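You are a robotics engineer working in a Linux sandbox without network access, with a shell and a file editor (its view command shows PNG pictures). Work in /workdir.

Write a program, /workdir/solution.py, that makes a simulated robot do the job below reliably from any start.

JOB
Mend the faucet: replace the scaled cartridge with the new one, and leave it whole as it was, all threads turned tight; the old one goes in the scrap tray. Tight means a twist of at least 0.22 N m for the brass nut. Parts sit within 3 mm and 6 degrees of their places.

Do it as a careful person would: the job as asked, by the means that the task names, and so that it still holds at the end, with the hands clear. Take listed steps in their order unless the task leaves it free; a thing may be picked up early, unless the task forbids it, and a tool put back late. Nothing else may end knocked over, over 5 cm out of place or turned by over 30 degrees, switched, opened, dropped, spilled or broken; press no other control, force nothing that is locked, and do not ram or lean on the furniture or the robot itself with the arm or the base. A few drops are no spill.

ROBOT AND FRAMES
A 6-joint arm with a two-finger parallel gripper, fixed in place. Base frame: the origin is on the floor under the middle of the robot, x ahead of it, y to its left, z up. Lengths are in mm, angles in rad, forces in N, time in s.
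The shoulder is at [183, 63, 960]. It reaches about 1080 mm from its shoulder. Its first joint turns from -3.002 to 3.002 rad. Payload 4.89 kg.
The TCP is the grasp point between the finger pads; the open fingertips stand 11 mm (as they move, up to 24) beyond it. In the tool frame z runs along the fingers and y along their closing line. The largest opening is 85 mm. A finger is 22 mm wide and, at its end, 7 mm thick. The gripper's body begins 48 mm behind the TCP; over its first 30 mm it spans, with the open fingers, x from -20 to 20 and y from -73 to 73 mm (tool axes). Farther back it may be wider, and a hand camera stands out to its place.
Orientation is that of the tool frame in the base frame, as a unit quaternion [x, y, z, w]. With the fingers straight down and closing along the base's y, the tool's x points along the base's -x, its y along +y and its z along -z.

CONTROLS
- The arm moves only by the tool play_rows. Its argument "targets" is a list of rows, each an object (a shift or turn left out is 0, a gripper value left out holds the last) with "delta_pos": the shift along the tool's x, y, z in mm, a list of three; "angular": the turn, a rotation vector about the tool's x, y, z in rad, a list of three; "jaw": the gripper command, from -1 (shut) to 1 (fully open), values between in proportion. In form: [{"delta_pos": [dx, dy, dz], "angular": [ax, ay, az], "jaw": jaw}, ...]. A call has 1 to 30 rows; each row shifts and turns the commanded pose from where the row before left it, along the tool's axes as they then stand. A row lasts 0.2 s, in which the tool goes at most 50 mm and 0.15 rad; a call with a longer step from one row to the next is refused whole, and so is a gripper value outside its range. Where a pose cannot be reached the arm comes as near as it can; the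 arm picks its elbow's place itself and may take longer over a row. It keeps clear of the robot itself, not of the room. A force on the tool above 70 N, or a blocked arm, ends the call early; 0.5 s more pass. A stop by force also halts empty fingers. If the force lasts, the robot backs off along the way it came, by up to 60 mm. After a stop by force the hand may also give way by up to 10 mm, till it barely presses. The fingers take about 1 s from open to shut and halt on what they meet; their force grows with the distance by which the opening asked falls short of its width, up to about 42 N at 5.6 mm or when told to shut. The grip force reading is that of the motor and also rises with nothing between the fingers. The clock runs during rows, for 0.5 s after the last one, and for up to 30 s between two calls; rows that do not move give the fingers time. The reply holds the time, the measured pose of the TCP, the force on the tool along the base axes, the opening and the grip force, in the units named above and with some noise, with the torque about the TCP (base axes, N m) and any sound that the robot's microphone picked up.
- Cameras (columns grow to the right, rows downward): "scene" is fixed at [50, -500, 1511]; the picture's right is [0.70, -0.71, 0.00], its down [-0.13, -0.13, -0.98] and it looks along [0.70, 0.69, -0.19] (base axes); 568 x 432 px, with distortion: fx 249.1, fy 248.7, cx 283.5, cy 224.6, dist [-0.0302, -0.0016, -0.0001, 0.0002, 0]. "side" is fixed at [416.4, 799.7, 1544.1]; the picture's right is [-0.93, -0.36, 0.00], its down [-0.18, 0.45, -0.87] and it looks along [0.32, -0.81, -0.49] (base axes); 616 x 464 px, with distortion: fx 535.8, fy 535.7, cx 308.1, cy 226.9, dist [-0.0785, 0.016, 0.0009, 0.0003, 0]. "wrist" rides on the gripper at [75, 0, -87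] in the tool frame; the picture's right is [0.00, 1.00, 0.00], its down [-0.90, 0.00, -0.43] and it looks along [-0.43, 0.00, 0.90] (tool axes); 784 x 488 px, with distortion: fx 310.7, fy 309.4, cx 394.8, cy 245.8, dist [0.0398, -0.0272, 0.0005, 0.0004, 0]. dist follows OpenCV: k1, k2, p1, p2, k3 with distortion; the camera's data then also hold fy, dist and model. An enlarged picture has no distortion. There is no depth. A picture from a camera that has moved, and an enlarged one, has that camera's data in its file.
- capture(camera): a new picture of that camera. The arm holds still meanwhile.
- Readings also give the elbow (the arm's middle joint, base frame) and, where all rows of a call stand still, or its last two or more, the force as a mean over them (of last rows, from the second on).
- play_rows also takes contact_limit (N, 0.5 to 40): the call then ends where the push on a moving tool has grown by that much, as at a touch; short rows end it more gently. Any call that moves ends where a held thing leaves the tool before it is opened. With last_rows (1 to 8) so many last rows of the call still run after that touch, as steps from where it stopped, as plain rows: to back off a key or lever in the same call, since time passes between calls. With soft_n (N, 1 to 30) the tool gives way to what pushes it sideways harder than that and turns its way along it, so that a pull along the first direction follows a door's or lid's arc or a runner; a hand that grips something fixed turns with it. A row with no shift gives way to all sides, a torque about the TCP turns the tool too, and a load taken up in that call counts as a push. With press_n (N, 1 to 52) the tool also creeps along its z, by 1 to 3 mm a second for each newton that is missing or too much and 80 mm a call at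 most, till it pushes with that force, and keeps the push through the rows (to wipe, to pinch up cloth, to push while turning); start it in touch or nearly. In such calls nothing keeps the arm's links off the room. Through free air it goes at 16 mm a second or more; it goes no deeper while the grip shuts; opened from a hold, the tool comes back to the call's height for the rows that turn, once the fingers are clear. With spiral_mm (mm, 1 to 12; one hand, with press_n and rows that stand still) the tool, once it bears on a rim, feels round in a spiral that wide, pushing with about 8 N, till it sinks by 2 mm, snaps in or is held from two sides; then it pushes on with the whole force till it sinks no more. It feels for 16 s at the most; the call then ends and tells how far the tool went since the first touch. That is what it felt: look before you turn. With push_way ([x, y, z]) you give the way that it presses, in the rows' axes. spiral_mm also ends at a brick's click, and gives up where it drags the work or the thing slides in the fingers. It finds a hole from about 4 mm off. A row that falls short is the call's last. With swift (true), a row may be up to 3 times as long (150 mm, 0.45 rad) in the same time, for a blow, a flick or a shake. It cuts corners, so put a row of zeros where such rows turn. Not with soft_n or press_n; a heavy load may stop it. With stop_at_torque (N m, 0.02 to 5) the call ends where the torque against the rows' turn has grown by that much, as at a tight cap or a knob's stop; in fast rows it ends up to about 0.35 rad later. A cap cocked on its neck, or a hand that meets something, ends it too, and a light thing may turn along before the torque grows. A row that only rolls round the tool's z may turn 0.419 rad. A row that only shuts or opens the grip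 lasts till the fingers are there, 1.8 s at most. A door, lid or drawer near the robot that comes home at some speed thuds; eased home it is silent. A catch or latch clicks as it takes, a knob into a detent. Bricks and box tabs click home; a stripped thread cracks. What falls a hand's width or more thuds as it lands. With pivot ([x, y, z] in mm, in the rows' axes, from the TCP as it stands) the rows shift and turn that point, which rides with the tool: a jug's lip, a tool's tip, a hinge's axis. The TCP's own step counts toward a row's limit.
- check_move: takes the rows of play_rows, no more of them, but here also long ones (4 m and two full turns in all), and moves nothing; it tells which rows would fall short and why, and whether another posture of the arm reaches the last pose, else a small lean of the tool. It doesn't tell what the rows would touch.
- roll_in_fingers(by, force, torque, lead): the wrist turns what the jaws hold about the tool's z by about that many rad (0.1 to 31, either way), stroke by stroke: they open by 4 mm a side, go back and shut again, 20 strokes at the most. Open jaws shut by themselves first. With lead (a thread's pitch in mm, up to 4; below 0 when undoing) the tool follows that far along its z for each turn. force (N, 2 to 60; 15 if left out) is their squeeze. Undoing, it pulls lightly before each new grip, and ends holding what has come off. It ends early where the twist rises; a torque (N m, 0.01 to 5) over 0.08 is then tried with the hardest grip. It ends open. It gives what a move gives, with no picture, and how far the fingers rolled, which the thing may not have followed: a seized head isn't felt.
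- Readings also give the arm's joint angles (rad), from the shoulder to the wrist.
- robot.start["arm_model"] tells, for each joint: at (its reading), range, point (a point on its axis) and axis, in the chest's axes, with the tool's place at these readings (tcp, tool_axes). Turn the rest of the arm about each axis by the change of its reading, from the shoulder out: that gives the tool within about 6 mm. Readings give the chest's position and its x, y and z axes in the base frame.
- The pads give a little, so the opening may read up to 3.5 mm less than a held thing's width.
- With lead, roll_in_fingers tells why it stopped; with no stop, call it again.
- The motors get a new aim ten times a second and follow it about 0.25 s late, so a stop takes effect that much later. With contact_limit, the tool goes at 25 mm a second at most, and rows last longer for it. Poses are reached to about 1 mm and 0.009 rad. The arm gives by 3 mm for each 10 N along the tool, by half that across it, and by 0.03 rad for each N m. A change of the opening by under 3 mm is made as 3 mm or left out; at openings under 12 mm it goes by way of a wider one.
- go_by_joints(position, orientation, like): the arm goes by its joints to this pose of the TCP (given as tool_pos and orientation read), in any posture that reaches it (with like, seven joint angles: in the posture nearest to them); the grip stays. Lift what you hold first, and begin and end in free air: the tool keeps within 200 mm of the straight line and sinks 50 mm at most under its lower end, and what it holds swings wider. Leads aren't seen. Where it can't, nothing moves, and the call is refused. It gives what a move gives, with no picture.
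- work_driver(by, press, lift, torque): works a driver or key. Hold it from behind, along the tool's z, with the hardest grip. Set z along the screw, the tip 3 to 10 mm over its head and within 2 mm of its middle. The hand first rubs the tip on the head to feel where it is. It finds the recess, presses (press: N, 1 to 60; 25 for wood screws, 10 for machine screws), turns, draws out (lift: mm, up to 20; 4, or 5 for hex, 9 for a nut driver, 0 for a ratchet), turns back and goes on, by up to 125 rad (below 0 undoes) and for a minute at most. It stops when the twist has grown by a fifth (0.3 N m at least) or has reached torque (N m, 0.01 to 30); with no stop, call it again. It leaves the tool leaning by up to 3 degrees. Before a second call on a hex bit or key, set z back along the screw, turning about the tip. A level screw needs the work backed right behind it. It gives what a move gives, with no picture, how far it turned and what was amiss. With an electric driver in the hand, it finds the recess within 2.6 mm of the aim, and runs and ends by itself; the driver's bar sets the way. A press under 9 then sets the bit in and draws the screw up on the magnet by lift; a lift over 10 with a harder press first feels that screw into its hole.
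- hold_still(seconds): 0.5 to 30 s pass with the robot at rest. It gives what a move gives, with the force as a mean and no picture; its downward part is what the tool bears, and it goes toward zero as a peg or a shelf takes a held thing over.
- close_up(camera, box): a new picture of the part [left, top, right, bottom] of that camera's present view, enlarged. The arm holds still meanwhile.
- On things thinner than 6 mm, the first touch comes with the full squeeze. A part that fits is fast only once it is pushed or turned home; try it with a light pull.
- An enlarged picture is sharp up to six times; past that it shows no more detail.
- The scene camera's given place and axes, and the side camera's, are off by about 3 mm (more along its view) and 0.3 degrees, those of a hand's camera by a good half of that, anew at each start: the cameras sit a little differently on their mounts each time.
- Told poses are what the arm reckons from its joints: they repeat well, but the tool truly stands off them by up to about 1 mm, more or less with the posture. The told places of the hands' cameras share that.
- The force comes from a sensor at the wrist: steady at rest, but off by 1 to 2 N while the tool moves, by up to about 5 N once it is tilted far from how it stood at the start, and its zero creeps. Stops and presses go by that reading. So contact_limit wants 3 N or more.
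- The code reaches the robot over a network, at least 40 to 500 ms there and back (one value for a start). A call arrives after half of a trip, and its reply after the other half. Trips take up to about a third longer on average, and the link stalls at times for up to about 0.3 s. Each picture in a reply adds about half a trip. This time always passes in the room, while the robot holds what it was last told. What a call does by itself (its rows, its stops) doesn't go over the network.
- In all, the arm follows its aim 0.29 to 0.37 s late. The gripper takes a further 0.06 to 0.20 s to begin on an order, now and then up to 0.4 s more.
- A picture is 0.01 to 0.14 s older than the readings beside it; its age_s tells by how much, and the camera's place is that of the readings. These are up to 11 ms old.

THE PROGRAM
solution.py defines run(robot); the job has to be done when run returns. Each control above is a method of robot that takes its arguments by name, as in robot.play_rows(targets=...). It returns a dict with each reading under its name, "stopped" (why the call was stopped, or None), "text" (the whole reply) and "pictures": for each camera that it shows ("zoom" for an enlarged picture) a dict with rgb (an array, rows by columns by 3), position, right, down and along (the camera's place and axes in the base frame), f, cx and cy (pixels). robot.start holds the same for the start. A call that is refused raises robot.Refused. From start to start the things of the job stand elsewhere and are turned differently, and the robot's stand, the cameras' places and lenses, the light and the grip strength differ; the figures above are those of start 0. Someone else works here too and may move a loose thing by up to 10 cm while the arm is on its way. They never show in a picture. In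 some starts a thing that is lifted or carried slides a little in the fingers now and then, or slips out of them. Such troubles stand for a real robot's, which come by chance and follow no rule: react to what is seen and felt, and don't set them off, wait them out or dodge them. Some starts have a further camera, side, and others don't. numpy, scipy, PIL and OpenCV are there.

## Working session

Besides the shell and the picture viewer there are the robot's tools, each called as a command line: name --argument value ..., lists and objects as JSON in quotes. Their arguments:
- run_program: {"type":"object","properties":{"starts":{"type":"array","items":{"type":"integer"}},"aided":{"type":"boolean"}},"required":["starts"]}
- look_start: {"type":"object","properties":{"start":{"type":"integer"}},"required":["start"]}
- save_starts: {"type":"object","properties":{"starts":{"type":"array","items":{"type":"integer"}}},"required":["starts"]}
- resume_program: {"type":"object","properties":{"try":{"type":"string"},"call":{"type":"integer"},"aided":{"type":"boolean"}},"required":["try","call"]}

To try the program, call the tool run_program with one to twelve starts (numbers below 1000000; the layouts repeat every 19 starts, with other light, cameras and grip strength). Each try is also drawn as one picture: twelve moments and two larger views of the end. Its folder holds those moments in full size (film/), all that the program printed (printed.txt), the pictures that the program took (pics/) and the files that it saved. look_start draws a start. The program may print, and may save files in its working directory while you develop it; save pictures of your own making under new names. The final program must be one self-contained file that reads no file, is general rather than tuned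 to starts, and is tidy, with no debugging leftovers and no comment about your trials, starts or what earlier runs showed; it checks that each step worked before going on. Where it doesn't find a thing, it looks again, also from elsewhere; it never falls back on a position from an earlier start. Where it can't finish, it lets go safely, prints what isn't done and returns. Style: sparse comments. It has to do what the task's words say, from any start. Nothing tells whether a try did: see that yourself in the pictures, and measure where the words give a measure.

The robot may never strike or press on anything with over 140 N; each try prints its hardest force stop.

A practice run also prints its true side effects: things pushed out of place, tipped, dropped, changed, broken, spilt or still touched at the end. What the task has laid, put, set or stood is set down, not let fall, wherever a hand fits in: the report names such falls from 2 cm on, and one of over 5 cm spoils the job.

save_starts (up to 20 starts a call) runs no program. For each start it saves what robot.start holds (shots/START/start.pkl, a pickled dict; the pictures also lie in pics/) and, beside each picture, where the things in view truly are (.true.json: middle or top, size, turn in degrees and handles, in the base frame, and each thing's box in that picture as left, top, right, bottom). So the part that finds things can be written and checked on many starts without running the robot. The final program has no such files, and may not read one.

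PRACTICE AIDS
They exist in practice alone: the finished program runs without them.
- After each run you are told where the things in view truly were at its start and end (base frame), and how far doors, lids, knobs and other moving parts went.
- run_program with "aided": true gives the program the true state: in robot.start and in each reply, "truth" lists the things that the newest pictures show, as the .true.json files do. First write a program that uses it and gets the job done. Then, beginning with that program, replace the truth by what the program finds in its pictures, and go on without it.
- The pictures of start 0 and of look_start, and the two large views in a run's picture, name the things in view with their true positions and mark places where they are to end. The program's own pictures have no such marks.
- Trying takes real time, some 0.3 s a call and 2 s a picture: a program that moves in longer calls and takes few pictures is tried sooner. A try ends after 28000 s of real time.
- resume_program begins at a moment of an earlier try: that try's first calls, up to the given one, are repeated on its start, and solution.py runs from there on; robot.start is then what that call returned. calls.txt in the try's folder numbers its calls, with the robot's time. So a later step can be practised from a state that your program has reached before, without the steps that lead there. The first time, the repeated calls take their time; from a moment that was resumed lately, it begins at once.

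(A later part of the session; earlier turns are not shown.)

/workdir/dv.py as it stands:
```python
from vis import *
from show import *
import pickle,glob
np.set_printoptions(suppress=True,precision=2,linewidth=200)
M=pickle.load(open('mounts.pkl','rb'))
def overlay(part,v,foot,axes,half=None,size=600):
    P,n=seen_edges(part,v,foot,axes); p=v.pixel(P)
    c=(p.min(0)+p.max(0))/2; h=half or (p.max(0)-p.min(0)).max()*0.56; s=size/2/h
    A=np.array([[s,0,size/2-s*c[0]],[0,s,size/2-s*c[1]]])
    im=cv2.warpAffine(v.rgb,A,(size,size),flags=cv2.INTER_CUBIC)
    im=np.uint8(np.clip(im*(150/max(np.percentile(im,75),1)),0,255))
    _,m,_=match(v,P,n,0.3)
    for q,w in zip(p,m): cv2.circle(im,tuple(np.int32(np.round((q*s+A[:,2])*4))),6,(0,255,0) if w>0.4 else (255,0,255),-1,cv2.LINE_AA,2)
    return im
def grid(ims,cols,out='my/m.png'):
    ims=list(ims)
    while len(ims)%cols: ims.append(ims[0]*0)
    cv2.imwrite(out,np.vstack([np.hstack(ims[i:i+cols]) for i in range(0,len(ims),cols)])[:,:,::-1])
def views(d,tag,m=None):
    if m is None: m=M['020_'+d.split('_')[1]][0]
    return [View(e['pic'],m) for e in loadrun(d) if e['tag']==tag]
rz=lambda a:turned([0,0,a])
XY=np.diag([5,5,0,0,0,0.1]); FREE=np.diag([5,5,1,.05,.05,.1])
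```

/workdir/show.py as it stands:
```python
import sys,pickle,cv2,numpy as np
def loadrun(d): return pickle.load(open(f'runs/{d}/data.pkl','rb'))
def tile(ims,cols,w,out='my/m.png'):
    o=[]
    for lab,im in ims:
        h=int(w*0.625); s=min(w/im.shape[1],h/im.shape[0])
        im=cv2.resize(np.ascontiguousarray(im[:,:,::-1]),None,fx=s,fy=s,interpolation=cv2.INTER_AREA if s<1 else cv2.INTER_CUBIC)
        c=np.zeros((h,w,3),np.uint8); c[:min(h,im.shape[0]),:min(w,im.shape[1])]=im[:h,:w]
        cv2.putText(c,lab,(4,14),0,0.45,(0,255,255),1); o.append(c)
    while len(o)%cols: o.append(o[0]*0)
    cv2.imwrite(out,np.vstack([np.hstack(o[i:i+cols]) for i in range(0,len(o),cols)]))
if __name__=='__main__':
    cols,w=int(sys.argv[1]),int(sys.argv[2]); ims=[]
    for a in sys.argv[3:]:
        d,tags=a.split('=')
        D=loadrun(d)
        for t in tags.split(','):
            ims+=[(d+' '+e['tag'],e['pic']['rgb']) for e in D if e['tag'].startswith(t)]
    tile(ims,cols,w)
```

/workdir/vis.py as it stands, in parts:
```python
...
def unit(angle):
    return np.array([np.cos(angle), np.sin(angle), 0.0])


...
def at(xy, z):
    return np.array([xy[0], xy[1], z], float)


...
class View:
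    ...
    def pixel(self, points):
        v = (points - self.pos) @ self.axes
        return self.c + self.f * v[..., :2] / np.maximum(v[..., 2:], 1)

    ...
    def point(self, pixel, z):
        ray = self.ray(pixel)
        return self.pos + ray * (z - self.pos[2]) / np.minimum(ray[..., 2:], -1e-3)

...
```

View /workdir/my/m.png

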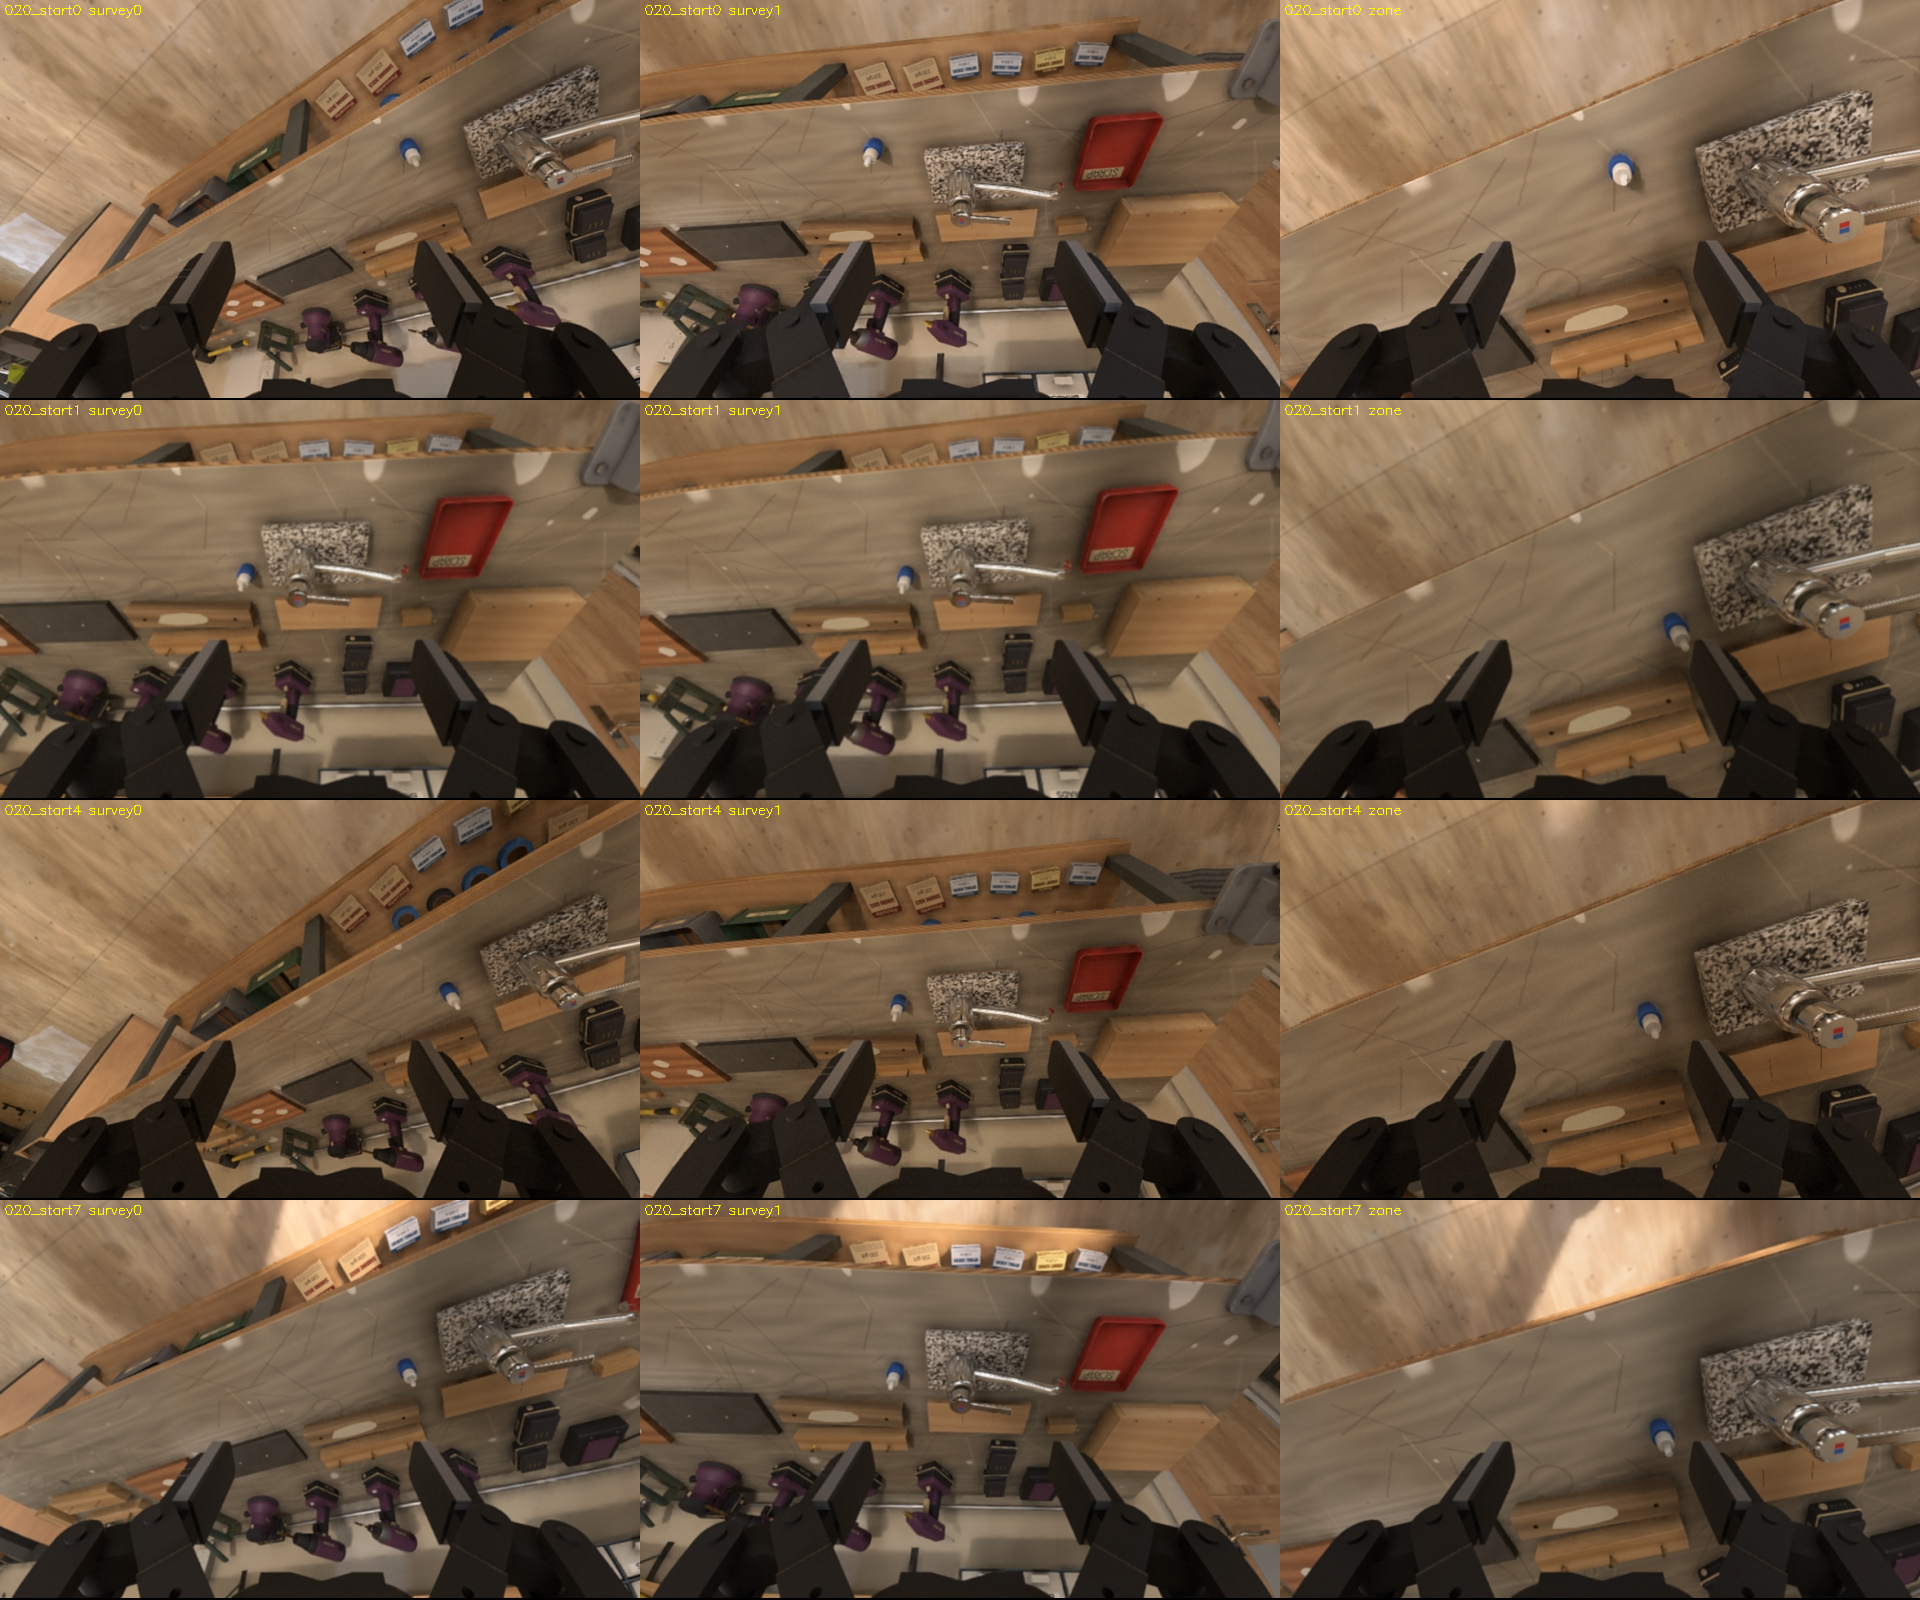

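```bash
cd /workdir && cat > t5.py <<'EOF'
from dv import *
def ortho(v,c,z,half=500,cell=2):
    g=np.arange(-half,half,cell)
    P=np.dstack([*np.meshgrid(c[0]+g,c[1]+g),np.full((len(g),len(g)),z)])
    px=v.pixel(P).astype(np.float32)
    h,w=v.rgb.shape[:2]
    ok=(px[...,0]>4)&(px[...,0]<w-5)&(px[...,1]>4)&(px[...,1]<0.59*h)
    return P,cv2.remap(v.rgb,px,None,cv2.INTER_LINEAR),ok
ims=[]
for s in range(12):
    d=f'020_start{s}'
    v=views(d,'survey0',np.zeros(6))[0]
    c=v.point([v.c[0],170],910)
    P,im,ok=ortho(v,c,910)
    L=np.log(im.astype(np.float32)+10); g=L.mean(2)
    hp=g-cv2.GaussianBlur(g,(0,0),3)
    gx,gy=cv2.Sobel(g,-1,1,0),cv2.Sobel(g,-1,0,1)
    b=lambda a:cv2.blur(a,(9,9))
    xx,xy,yy=b(gx*gx),b(gx*gy),b(gy*gy)
    lam=np.sqrt(np.maximum((xx+yy)/2-np.hypot((xx-yy)/2,xy),0))*ok
    m=cv2.erode(lam,np.ones((17,17)))
    k=np.unravel_index(m.argmax(),m.shape)
    T=[e['truth']['faucet dome']['centre'] for e in loadrun(d) if 'faucet dome' in e['truth']][0]
    far=np.linalg.norm(P[...,:2]-T[:2],axis=2)>200
    print(s,m.max(),m[far].max(),P[k][:2]-T[:2])
    ims+=[im*ok[...,None],cv2.applyColorMap(np.uint8(np.clip(m*400,0,255)),cv2.COLORMAP_JET)[:,:,::-1]]
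grid([cv2.resize(i,(320,320),interpolation=cv2.INTER_AREA) for i in ims],6)
EOF
python3 t5.py
```

```text
0 0.7371749 0.216735 [-57.61  51.91]
1 0.5003184 0.17334354 [-10.84  44.87]
2 0.7308771 0.32108885 [-36.79  16.56]
3 0.9868758 0.21565896 [-35.79  10.89]
4 0.7227072 0.24021825 [-80.55  -1.25]
5 0.9153851 0.22131318 [10.78 37.24]
6 0.8774529 0.20015444 [-32.76  30.34]
7 0.6010527 0.2538844 [-46.97   2.92]
8 0.9116942 0.24642135 [ -5.92 -61.36]
9 0.6922757 0.20892762 [-37.07  29.47]
10 0.9187035 0.30361044 [-42.73   8.46]
11 0.6967096 0.2034548 [-40.45  13.73]
```

View /workdir/my/m.png

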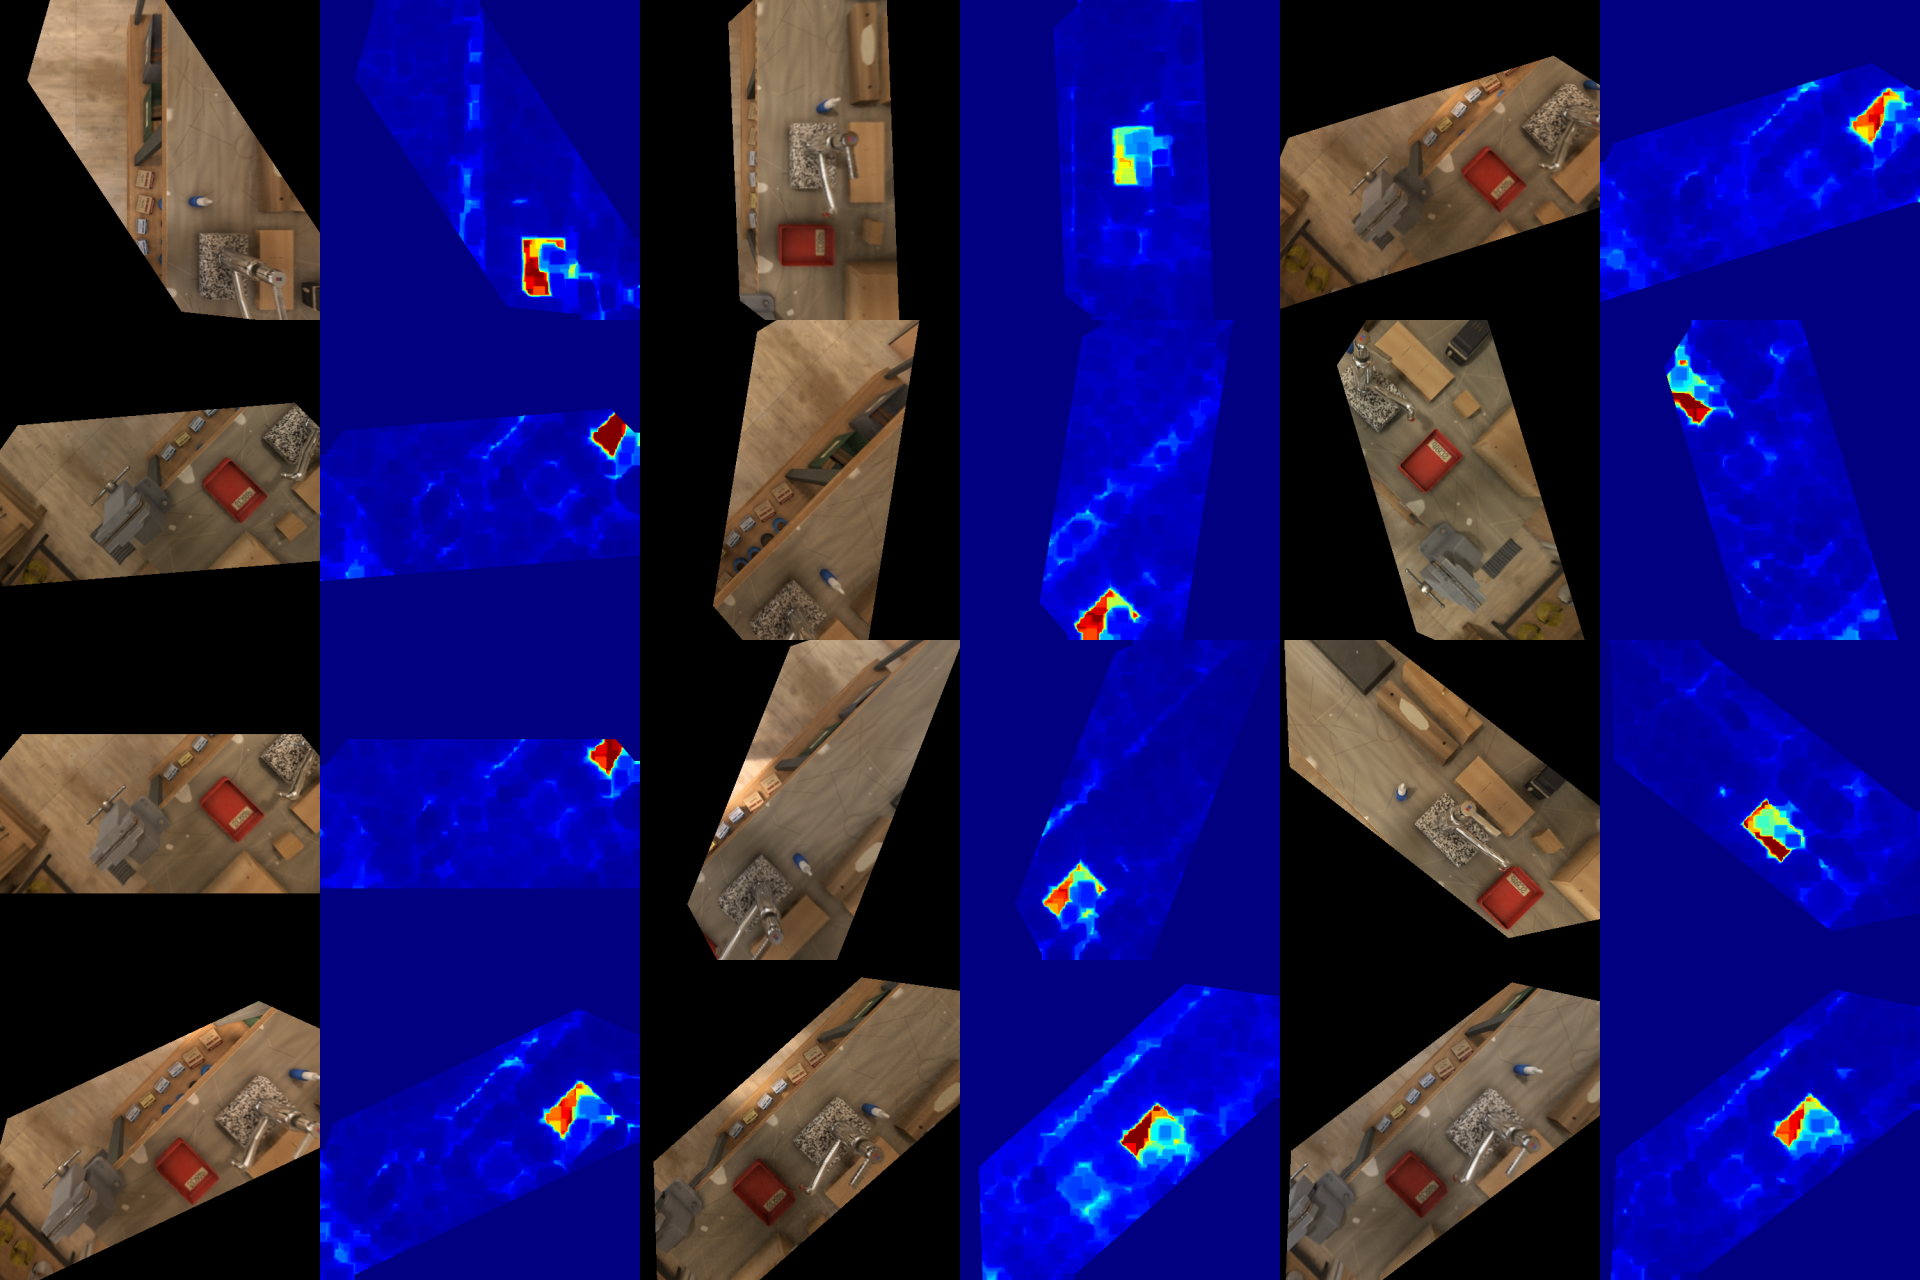

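```bash
cd /workdir && cat > t6.py <<'EOF'
from dv import *
def ortho(v,P):
    px=v.pixel(P).astype(np.float32)
    h,w=v.rgb.shape[:2]
    ok=(px[...,0]>4)&(px[...,0]<w-5)&(px[...,1]>4)&(px[...,1]<0.59*h)
    return cv2.remap(v.rgb,px,None,cv2.INTER_LINEAR),ok
ims=[]
for s in range(12):
    d=f'020_start{s}'
    v=views(d,'survey1')[0]
    T=[e['truth'] for e in loadrun(d) if e['tag']=='lever0'][0]
    F=at(T['faucet dome']['centre'],880); h=np.radians(T['faucet lever']['yaw'])+np.pi
    V=unit(h);U=unit(h-np.pi/2)
    P=F+np.arange(-300,300,2)[:,None,None]*U+np.arange(-600,500,2)[None,:,None]*V
    im,ok=ortho(v,P)
    L=np.log(cv2.medianBlur(im,7).astype(np.float32)+5)
    D=np.linalg.norm(P-F,axis=2)
    ring=ok&(D>110)&(D<170)
    tone=np.dstack([L[...,0]-L[...,1],L[...,1]-L[...,2],L[...,1]])
    ref=np.median(tone[ring],0)
    dd=np.abs(tone-ref)
    print(s,ref)
    ims+=[im*ok[...,None],np.uint8(np.clip(dd*[1500,1000,300],0,255))*ok[...,None]]
grid([cv2.resize(i,(480,262),interpolation=cv2.INTER_AREA) for i in ims],4)
EOF
python3 t6.py
```

```text
0 [0.18 0.24 4.76]
1 [0.16 0.24 4.74]
2 [0.21 0.3  4.63]
3 [0.15 0.26 4.55]
4 [0.21 0.29 4.57]
5 [0.11 0.25 4.74]
6 [0.2 0.3 4.7]
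7 [0.14 0.19 4.52]
8 [0.15 0.26 4.7 ]
9 [0.22 0.28 4.77]
10 [0.19 0.28 4.53]
11 [0.13 0.18 4.79]
```

View /workdir/my/m.png

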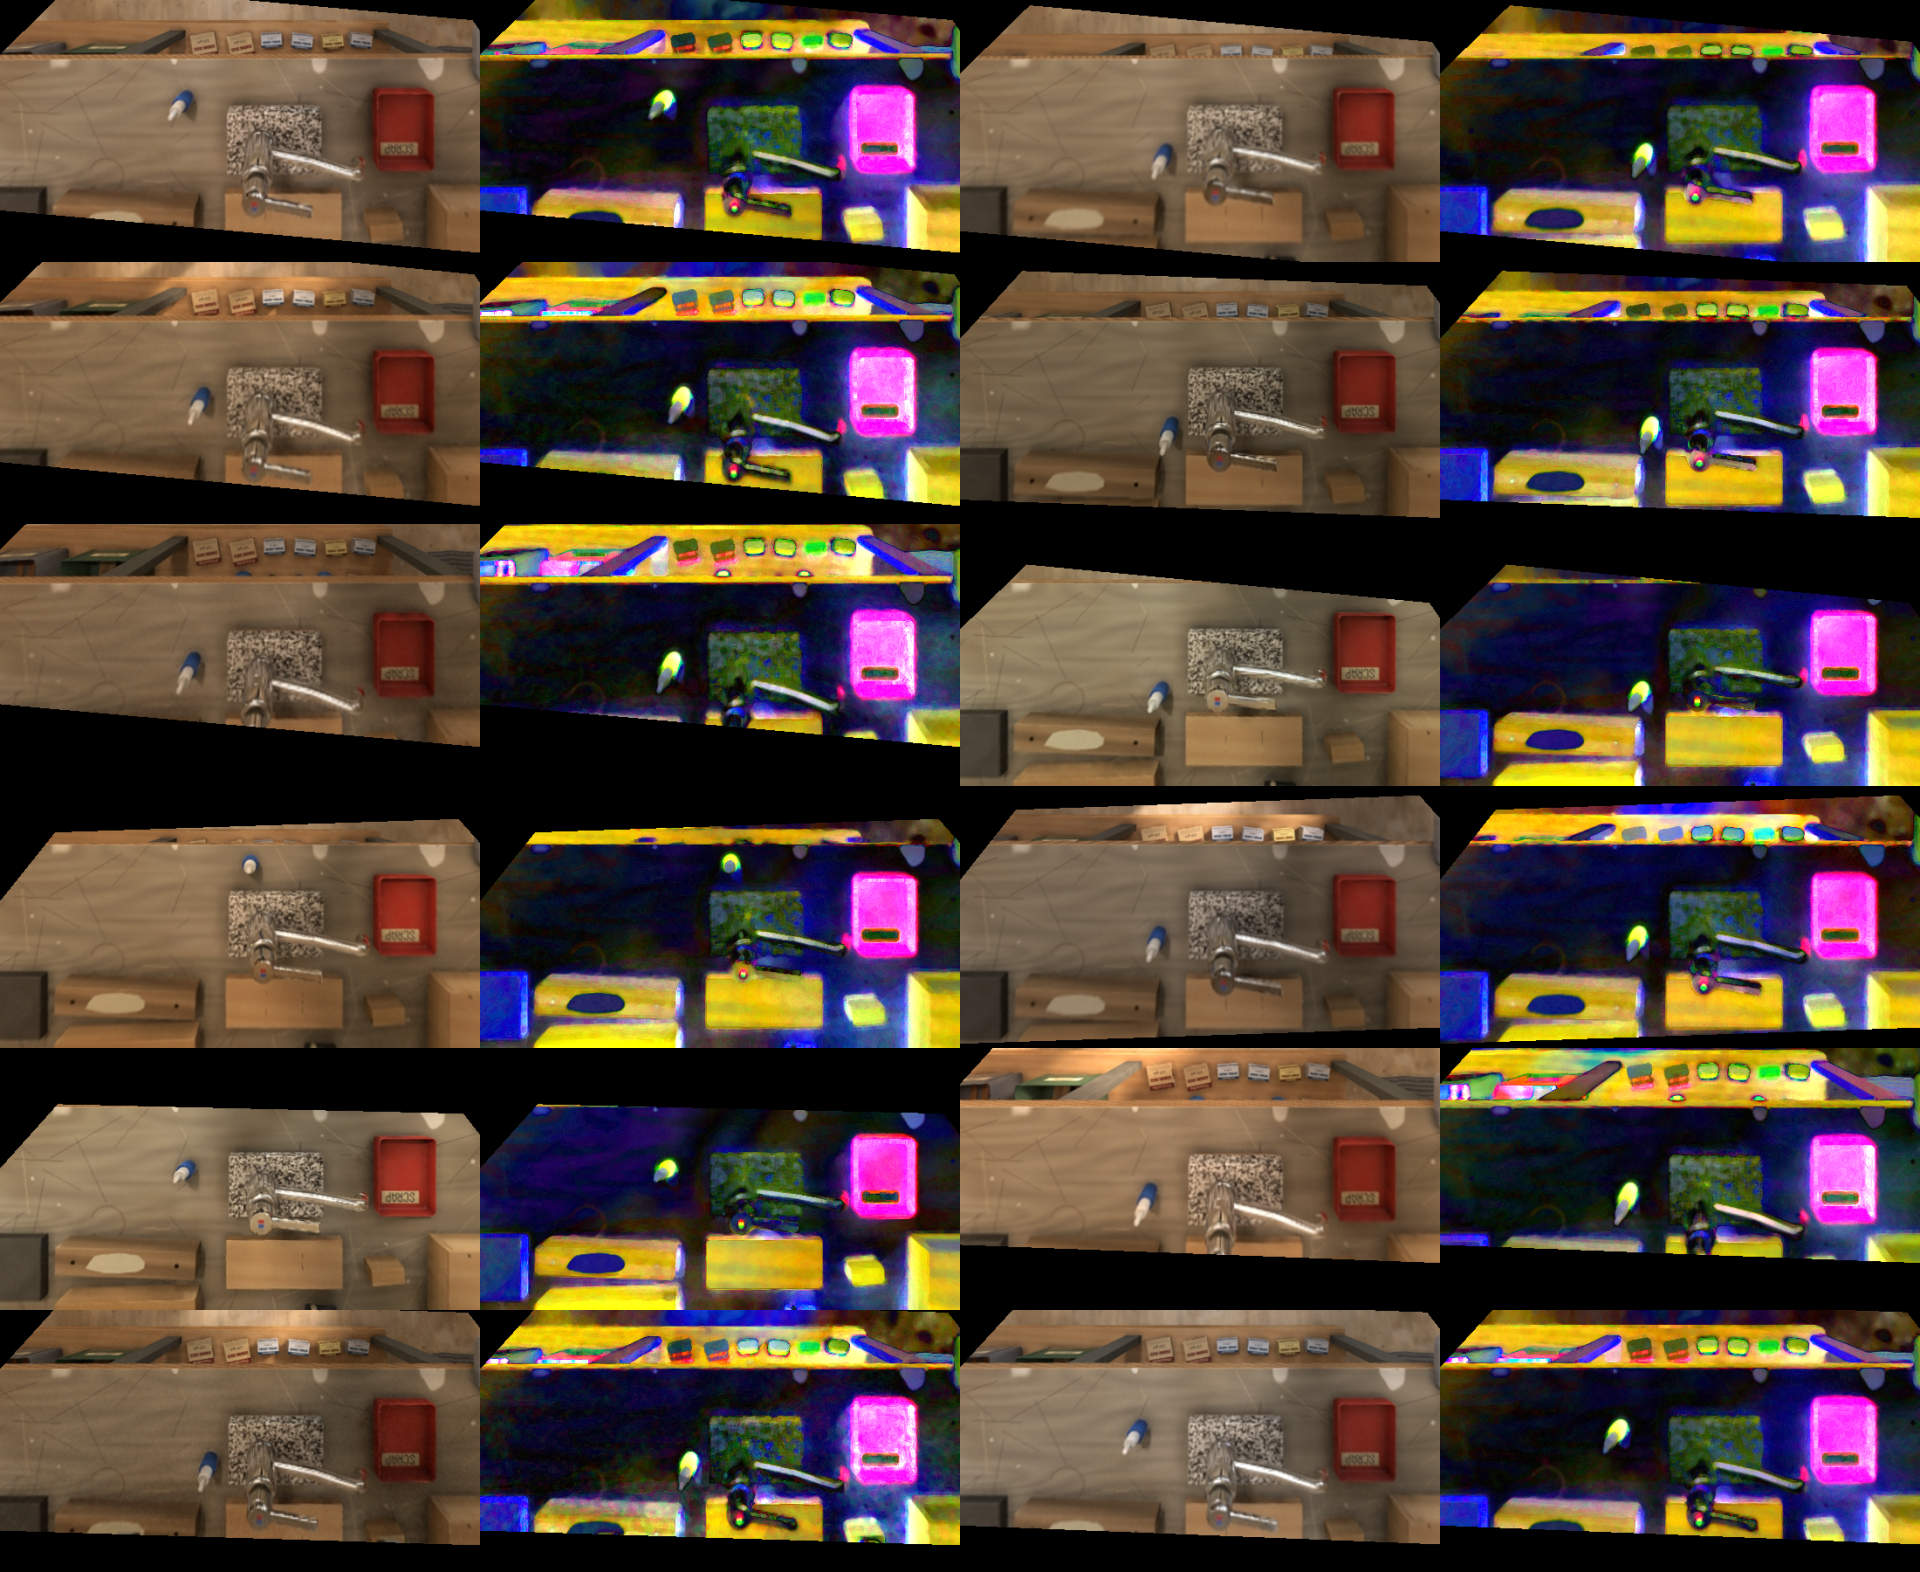

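```bash
cd /workdir && grep -h "LOST\|SLID\|MOVED" runs/01[6-9]*/printed.txt runs/020*/printed.txt | cut -c1-150 | head -50; sed -n 1,75p runs/020_start1/log.txt | cut -c1-200
```

```text
LOST faucet lever: stopped in row 6: the held thing left the tool; the commanded pose is now the measured one
SLID up brass nut [ 0.4 -0.3  3.6] 0
SLID down brass nut [ 0.3 -0.   3.3] 0
LOST faucet dome: stopped in row 4: the held thing left the tool; the commanded pose is now the measured one
SLID down faucet lever [-0.4  0.5  4.4] 3
SLID down brass nut [0.  0.4 7.2] 1
MOVED brass nut [51. 39.  0.]
MOVED brass nut [20. 16.  0.]
LOST faucet lever: stopped in row 10: the held thing left the tool; the commanded pose is now the measured one
SLID up faucet lever [-1.3 -0.9  3. ] 2
SLID down faucet lever [0.4 1.6 2.5] 2
SLID down brass nut [-1.6  0.8  6.4] 1
LOST brass nut: stopped in row 6: the held thing left the tool; the commanded pose is now the measured one
SLID up brass nut [-0.1  0.5  4. ] 0
LOST brass nut: stopped in row 8: the held thing left the tool; the commanded pose is now the measured one
SLID down faucet lever [-0.   0.1  4. ] 2
go t=1.8 p=[579.3, -22.7, 1289.8] yaw=177.6 F=[0.1, -1.3, -0.4] T=[0.19, -0.01, 0.05] op=85.2 gf=0.1 j6=-0.295 
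     TRUE survey0 kitchen faucet [765.0, -5.0, 942.0] -90.0 0 [880.0, 1004.0] rel [-75.6  24.7 386.6]
go t=3.1 p=[577.3, -51.2, 1289.8] yaw=174.6 F=[0.8, -0.5, -0.9] T=[0.09, 0.08, 0.02] op=85.2 gf=0.1 j6=-0.297 
     TRUE slab scaled cartridge [765.0, -70.0, 995.0] -90.0 0 [958.0, 1032.0] rel [-93.3  -1.  337.3]
go t=5.7 p=[645.2, -249.4, 1150.0] yaw=156.8 F=[-0.1, -0.7, -0.3] T=[0.1, -0.01, 0.02] op=85.2 gf=0.1 j6=-0.211 
go t=8.6 p=[709.7, -47.5, 1120.2] yaw=163.4 F=[0.1, -0.2, -0.5] T=[0.04, 0.01, 0.0] op=85.2 gf=0.1 j6=0.01 
     TRUE lever0 scrap tray [750.0, 245.0, 894.0] 0.0 0 [880.0, 908.0] rel [ 45.2 292.2 225.6]
go t=14.4 p=[764.8, -69.6, 1080.5] yaw=14.6 F=[-0.5, -0.6, -0.6] T=[0.09, -0.08, 0.0] op=85.2 gf=0.1 j6=2.597 
go t=17.9 p=[764.9, -69.7, 1080.3] yaw=106.0 F=[-0.1, -0.1, -0.3] T=[0.03, -0.01, 0.0] op=85.2 gf=0.1 j6=1.0 
go t=21.4 p=[764.9, -69.7, 1080.5] yaw=194.8 F=[0.1, -0.7, -0.8] T=[0.12, 0.02, 0.0] op=85.2 gf=0.0 j6=-0.546 
go t=24.8 p=[764.9, -69.7, 1080.4] yaw=283.8 F=[-0.5, -0.4, -0.3] T=[0.06, -0.07, 0.0] op=85.2 gf=0.2 j6=-2.1 
go t=27.3 p=[765.2, -69.9, 1072.3] yaw=270.0 F=[-0.4, -0.8, -0.4] T=[0.12, -0.06, 0.01] op=0.0 gf=28.1 j6=-1.859 ['mean force: [-0.12, -0.78, -0.53]']
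touchtop t=29.7 p=[765.0, -69.7, 1065.3] yaw=270.0 F=[0.1, -0.6, 0.9] T=[0.09, 0.01, 0.01] op=0.0 gf=28.0 j6=-1.859 ['stopped in row 9: the force on the tool changed by as much as was asked; the comma
go t=31.4 p=[765.2, -70.0, 1074.8] yaw=270.0 F=[0.0, -0.2, -0.4] T=[0.04, 0.0, 0.0] op=70.0 gf=0.0 j6=-1.861 ['mean force: [-0.29, -0.04, -0.39]']
faucet lever (-60, -330)
brass nut (-60, -130)
faucet dome (-100, -220)
go t=32.8 p=[765.2, -69.7, 1040.0] yaw=270.0 F=[-0.1, -0.7, -0.1] T=[0.1, -0.02, 0.01] op=70.0 gf=0.1 j6=-1.861 
jaw0 t=34.7 p=[765.0, -69.7, 1039.9] yaw=270.0 F=[0.0, -0.4, 0.5] T=[0.08, 0.0, 0.02] op=40.0 gf=42.9 j6=-1.861 ['mean force: [-0.17, -0.64, 0.13]']
pull t=36.5 p=[765.0, -69.7, 1039.9] yaw=270.0 F=[-1.0, -0.6, -8.4] T=[0.08, -0.06, 0.01] op=40.0 gf=42.5 j6=-1.861 ['mean force: [-0.33, -0.72, -7.2]']
pull t=38.2 p=[765.0, -69.7, 1039.9] yaw=270.0 F=[-1.8, -0.7, -17.8] T=[0.09, -0.02, 0.02] op=40.0 gf=43.1 j6=-1.861 ['mean force: [-1.58, -0.71, -16.47]']
pull t=39.8 p=[765.4, -69.9, 1046.1] yaw=270.0 F=[-2.2, -0.4, -11.8] T=[0.11, 0.03, 0.0] op=40.0 gf=42.9 j6=-1.861 ['mean force: [-1.99, -0.28, -14.71]', 'heard: pop']
jaw36.5 t=42.3 p=[765.3, -69.9, 1046.0] yaw=270.0 F=[-0.3, -0.3, -1.6] T=[0.06, -0.03, 0.0] op=40.0 gf=22.8 j6=-1.861 ['mean force: [-0.77, -0.31, -1.96]']
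go t=43.5 p=[765.3, -70.0, 1065.3] yaw=270.0 F=[-0.1, -0.6, -1.2] T=[0.1, -0.01, 0.0] op=40.0 gf=22.7 j6=-1.859 
     TRUE up:faucet lever brass nut [765.0, -70.0, 987.0] -90.0 0 [976.0, 999.0] rel [ 0.   0.1 78.3]
     TRUE up:faucet lever faucet lever [765.0, -36.0, 1059.0] -90.0 0 [1040.0, 1078.0] rel [-34.    0.3   6.3]
go t=48.0 p=[704.4, -400.6, 1064.3] yaw=138.3 F=[-0.2, 0.4, -1.3] T=[-0.05, -0.01, 0.01] op=40.0 gf=22.4 j6=-0.007 
go t=49.8 p=[704.9, -399.6, 921.9] yaw=138.4 F=[0.1, -0.6, -1.6] T=[0.12, 0.03, 0.02] op=40.0 gf=23.1 j6=-0.007 
     TRUE down:faucet lever faucet lever [730.0, -421.0, 916.0] 138.0 0 [897.0, 934.0] rel [-33.    0.6   5.8]
set t=53.1 p=[705.2, -399.4, 904.8] yaw=137.9 F=[-0.3, -0.5, 0.4] T=[0.07, -0.07, 0.01] op=40.0 gf=22.2 j6=0.002 ['stopped in row 12: the force on the tool changed by as much as was asked; the command
jaw62 t=54.5 p=[705.2, -399.4, 904.8] yaw=137.9 F=[0.0, -0.2, 0.0] T=[0.05, -0.01, 0.01] op=62.4 gf=0.0 j6=0.002 ['mean force: [-0.22, -0.31, -0.05]']
go t=55.7 p=[704.7, -400.3, 946.3] yaw=137.9 F=[-0.2, -0.3, -0.7] T=[0.04, -0.03, -0.01] op=85.2 gf=0.0 j6=0.002 
     TRUE parked:faucet lever faucet lever [730.0, -422.0, 898.0] 138.0 0 [880.0, 917.0] rel [-33.4   0.9  48.2]
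go t=57.4 p=[704.6, -400.3, 1069.7] yaw=137.9 F=[-0.2, -1.0, -0.4] T=[0.15, -0.02, -0.01] op=85.2 gf=0.1 j6=0.002 
go t=60.7 p=[764.0, -70.9, 1069.2] yaw=163.6 F=[-0.4, -0.7, -0.8] T=[0.09, -0.06, 0.01] op=85.2 gf=0.0 j6=-0.003 
go t=63.5 p=[764.2, -69.1, 999.7] yaw=163.6 F=[0.1, -0.7, -0.8] T=[0.12, 0.01, 0.01] op=85.2 gf=0.1 j6=0.0 
jaw50.5 t=65.8 p=[764.2, -69.2, 1000.0] yaw=163.6 F=[0.1, -0.3, 0.1] T=[0.04, 0.0, 0.0] op=54.8 gf=16.5 j6=0.0 ['mean force: [-0.17, -0.61, 0.01]']
go t=68.2 p=[764.8, -69.6, 1065.6] yaw=163.6 F=[0.1, -0.8, -1.0] T=[0.12, 0.03, -0.01] op=54.8 gf=16.7 j6=-0.002 
     TRUE up:faucet dome faucet dome [766.0, -70.0, 1056.0] -90.0 0 [1040.0, 1072.0] rel [-1.3 -0.   9.6]
go t=71.1 p=[665.0, -290.3, 1065.5] yaw=142.9 F=[-0.1, -0.5, -0.7] T=[0.08, 0.01, 0.01] op=54.8 gf=16.5 j6=-0.002 
go t=72.9 p=[665.2, -290.4, 922.9] yaw=142.9 F=[0.2, -0.6, -0.5] T=[0.11, 0.04, 0.02] op=54.8 gf=16.3 j6=-0.002 
     TRUE down:faucet dome faucet dome [666.0, -291.0, 913.0] -111.0 0 [897.0, 929.0] rel [-1.   0.   9.9]
set t=76.2 p=[665.1, -290.2, 906.0] yaw=142.9 F=[-0.2, -0.6, -0.4] T=[0.05, -0.07, 0.02] op=54.8 gf=16.4 j6=-0.002 ['stopped in row 12: the force on the tool changed by as much as was asked; the comma
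jaw77 t=77.6 p=[665.1, -290.1, 906.0] yaw=142.9 F=[-0.6, -0.5, -0.8] T=[0.07, -0.1, 0.01] op=76.8 gf=0.0 j6=-0.002 ['mean force: [-0.52, -0.42, -0.67]']
go t=78.8 p=[664.4, -289.7, 952.0] yaw=142.9 F=[-0.1, -0.3, -1.0] T=[0.06, 0.0, -0.01] op=84.8 gf=0.1 j6=-0.002 
     TRUE parked:faucet dome faucet dome [666.0, -291.0, 896.0] -111.0 0 [880.0, 912.0] rel [-2.  -0.1 56. ]
go t=80.5 p=[664.7, -289.3, 1059.8] yaw=142.9 F=[-0.5, 0.1, -1.0] T=[-0.01, -0.06, -0.01] op=84.8 gf=0.1 j6=-0.002 
go t=82.5 p=[764.9, -69.4, 1059.9] yaw=163.6 F=[-0.5, 0.1, -1.1] T=[0.0, -0.09, -0.01] op=84.8 gf=0.0 j6=-0.002 
go t=87.4 p=[765.2, -69.8, 1001.2] yaw=14.9 F=[0.2, -0.2, -0.4] T=[0.03, 0.03, 0.01] op=60.0 gf=0.2 j6=2.592 
jaw0 t=89.7 p=[765.3, -70.3, 1001.3] yaw=15.1 F=[0.7, -2.6, 0.0] T=[0.01, -0.42, -0.11] op=46.4 gf=42.1 j6=2.59 ['mean force: [0.15, -0.8, 0.32]']
undo t=96.5 p=[765.1, -70.5, 1002.9] yaw=252.2 F=[-1.1, 0.7, -2.3] T=[0.12, -0.23, 0.04] op=46.4 gf=42.5 j6=-1.548 
undo t=99.3 p=[765.3, -70.4, 1003.3] yaw=315.6 F=[3.3, -1.5, -5.3] T=[0.24, -0.18, 0.03] op=46.4 gf=42.5 j6=-2.656 ['mean force: [3.02, -2.61, -5.2]']
tug t=101.1 p=[765.3, -70.4, 1003.3] yaw=315.6 F=[4.8, -2.4, -12.7] T=[-0.28, -0.14, 0.04] op=46.4 gf=41.7 j6=-2.655 ['mean force: [3.7, -3.07, -11.46]']
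     TRUE undo brass nut [765.0, -70.0, 989.0] -149.0 0 [977.0, 1001.0] rel [-0.5 -0.1 14.3]
go t=102.4 p=[765.2, -70.4, 1003.3] yaw=315.5 F=[1.9, -3.7, -0.1] T=[0.58, 0.0, -0.03] op=46.4 gf=42.0 j6=-2.655 
jaw58 t=103.8 p=[764.7, -70.0, 1002.7] yaw=315.3 F=[-0.4, -0.6, -0.6] T=[0.1, -0.06, 0.0] op=57.6 gf=0.1 j6=-2.649 ['mean force: [0.35, -1.23, -0.65]']
roll t=107.4 p=[764.9, -70.2, 1002.4] yaw=15.2 F=[-0.1, -0.1, -0.1] T=[0.03, -0.02, 0.0] op=57.6 gf=0.1 j6=2.587 
jaw0 t=109.5 p=[765.0, -70.6, 1002.8] yaw=15.2 F=[0.8, 0.8, 0.3] T=[0.59, 0.27, 0.02] op=46.4 gf=42.3 j6=2.587 ['mean force: [-0.15, -0.4, 0.17]']
undo t=116.4 p=[765.1, -70.5, 1004.2] yaw=251.9 F=[-0.7, -0.6, -3.8] T=[0.1, -0.04, -0.03] op=46.4 gf=42.3 j6=-1.545 
undo t=119.2 p=[765.0, -70.5, 1004.6] yaw=315.1 F=[-1.4, -0.2, -7.2] T=[0.04, -0.09, 0.0] op=46.4 gf=41.7 j6=-2.648 ['mean force: [-1.16, -0.24, -7.12]']
tug t=121.0 p=[765.0, -70.5, 1004.6] yaw=315.1 F=[-1.8, -0.1, -16.0] T=[0.01, -0.06, 0.03] op=46.4 gf=41.8 j6=-2.648 ['mean force: [-1.32, -0.29, -15.2]']
     TRUE undo brass nut [765.0, -70.0, 991.0] 150.0 0 [979.0, 1002.0] rel [-0.3 -0.4 13.6]
go t=122.3 p=[765.0, -70.5, 1004.6] yaw=315.1 F=[-3.1, 0.2, -6.1] T=[0.07, 0.02, 0.03] op=46.4 gf=42.0 j6=-2.648 
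jaw58 t=124.1 p=[765.1, -70.5, 1004.7] yaw=315.1 F=[0.1, -0.2, -0.9] T=[0.04, 0.02, 0.0] op=57.6 gf=0.1 j6=-2.648 ['mean force: [-0.69, -0.12, -2.16]']
roll t=127.8 p=[764.9, -70.5, 1003.8] yaw=14.9 F=[-0.4, -0.3, -0.7] T=[0.06, -0.05, 0.01] op=57.6 gf=0.0 j6=2.588 
jaw0 t=130.4 p=[764.9, -70.6, 1004.0] yaw=15.1 F=[-0.5, -0.1, -0.8] T=[0.03, -0.08, 0.01] op=46.4 gf=41.7 j6=2.587 ['mean force: [-0.5, -0.44, -0.64]']
undo t=137.2 p=[765.3, -70.2, 1005.2] yaw=251.4 F=[-0.8, 0.0, -4.9] T=[0.01, -0.01, -0.04] op=46.4 gf=41.4 j6=-1.538 
undo t=140.1 p=[765.2, -70.2, 1005.6] yaw=314.8 F=[-1.2, -0.6, -4.5] T=[0.12, -0.04, 0.0] op=46.4 gf=41.2 j6=-2.642 ['mean force: [-1.08, -0.52, -4.31]']
tug t=141.9 p=[765.2, -70.2, 1005.6] yaw=314.8 F=[-2.0, -0.5, -16.1] T=[0.08, -0.06, 0.02] op=46.4 gf=41.6 j6=-2.642 ['mean force: [-1.36, -0.77, -14.75]']
     TRUE undo brass nut [765.0, -70.0, 992.0] 90.0 0 [981.0, 1004.0] rel [-0.3 -0.  13.6]
go t=143.2 p=[765.2, -70.2, 1005.6] yaw=314.8 F=[-3.5, 0.1, -4.5] T=[0.1, 0.09, 0.02] op=46.4 gf=41.6 j6=-2.642 
jaw58 t=145.1 p=[765.2, -70.4, 1005.7] yaw=314.8 F=[-0.2, 0.0, -0.7] T=[0.01, -0.02, 0.01] op=58.8 gf=0.0 j6=-2.642 ['mean force: [-1.15, -0.25, -2.15]']
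roll t=148.7 p=[764.7, -70.1, 1005.3] yaw=14.9 F=[-0.4, -0.7, -1.0] T=[0.12, -0.05, 0.01] op=58.8 gf=0.0 j6=2.592 
jaw0 t=151.0 p=[764.9, -70.5, 1005.5] yaw=14.9 F=[-0.2, -0.5, -1.0] T=[0.07, -0.02, 0.01] op=46.4 gf=41.9 j6=2.592 ['mean force: [-0.28, -0.84, -0.91]']
undo t=157.8 p=[765.0, -69.8, 1008.2] yaw=251.4 F=[0.2, -0.7, -1.7] T=[0.11, 0.04, 0.0] op=46.4 gf=41.6 j6=-1.534 
```

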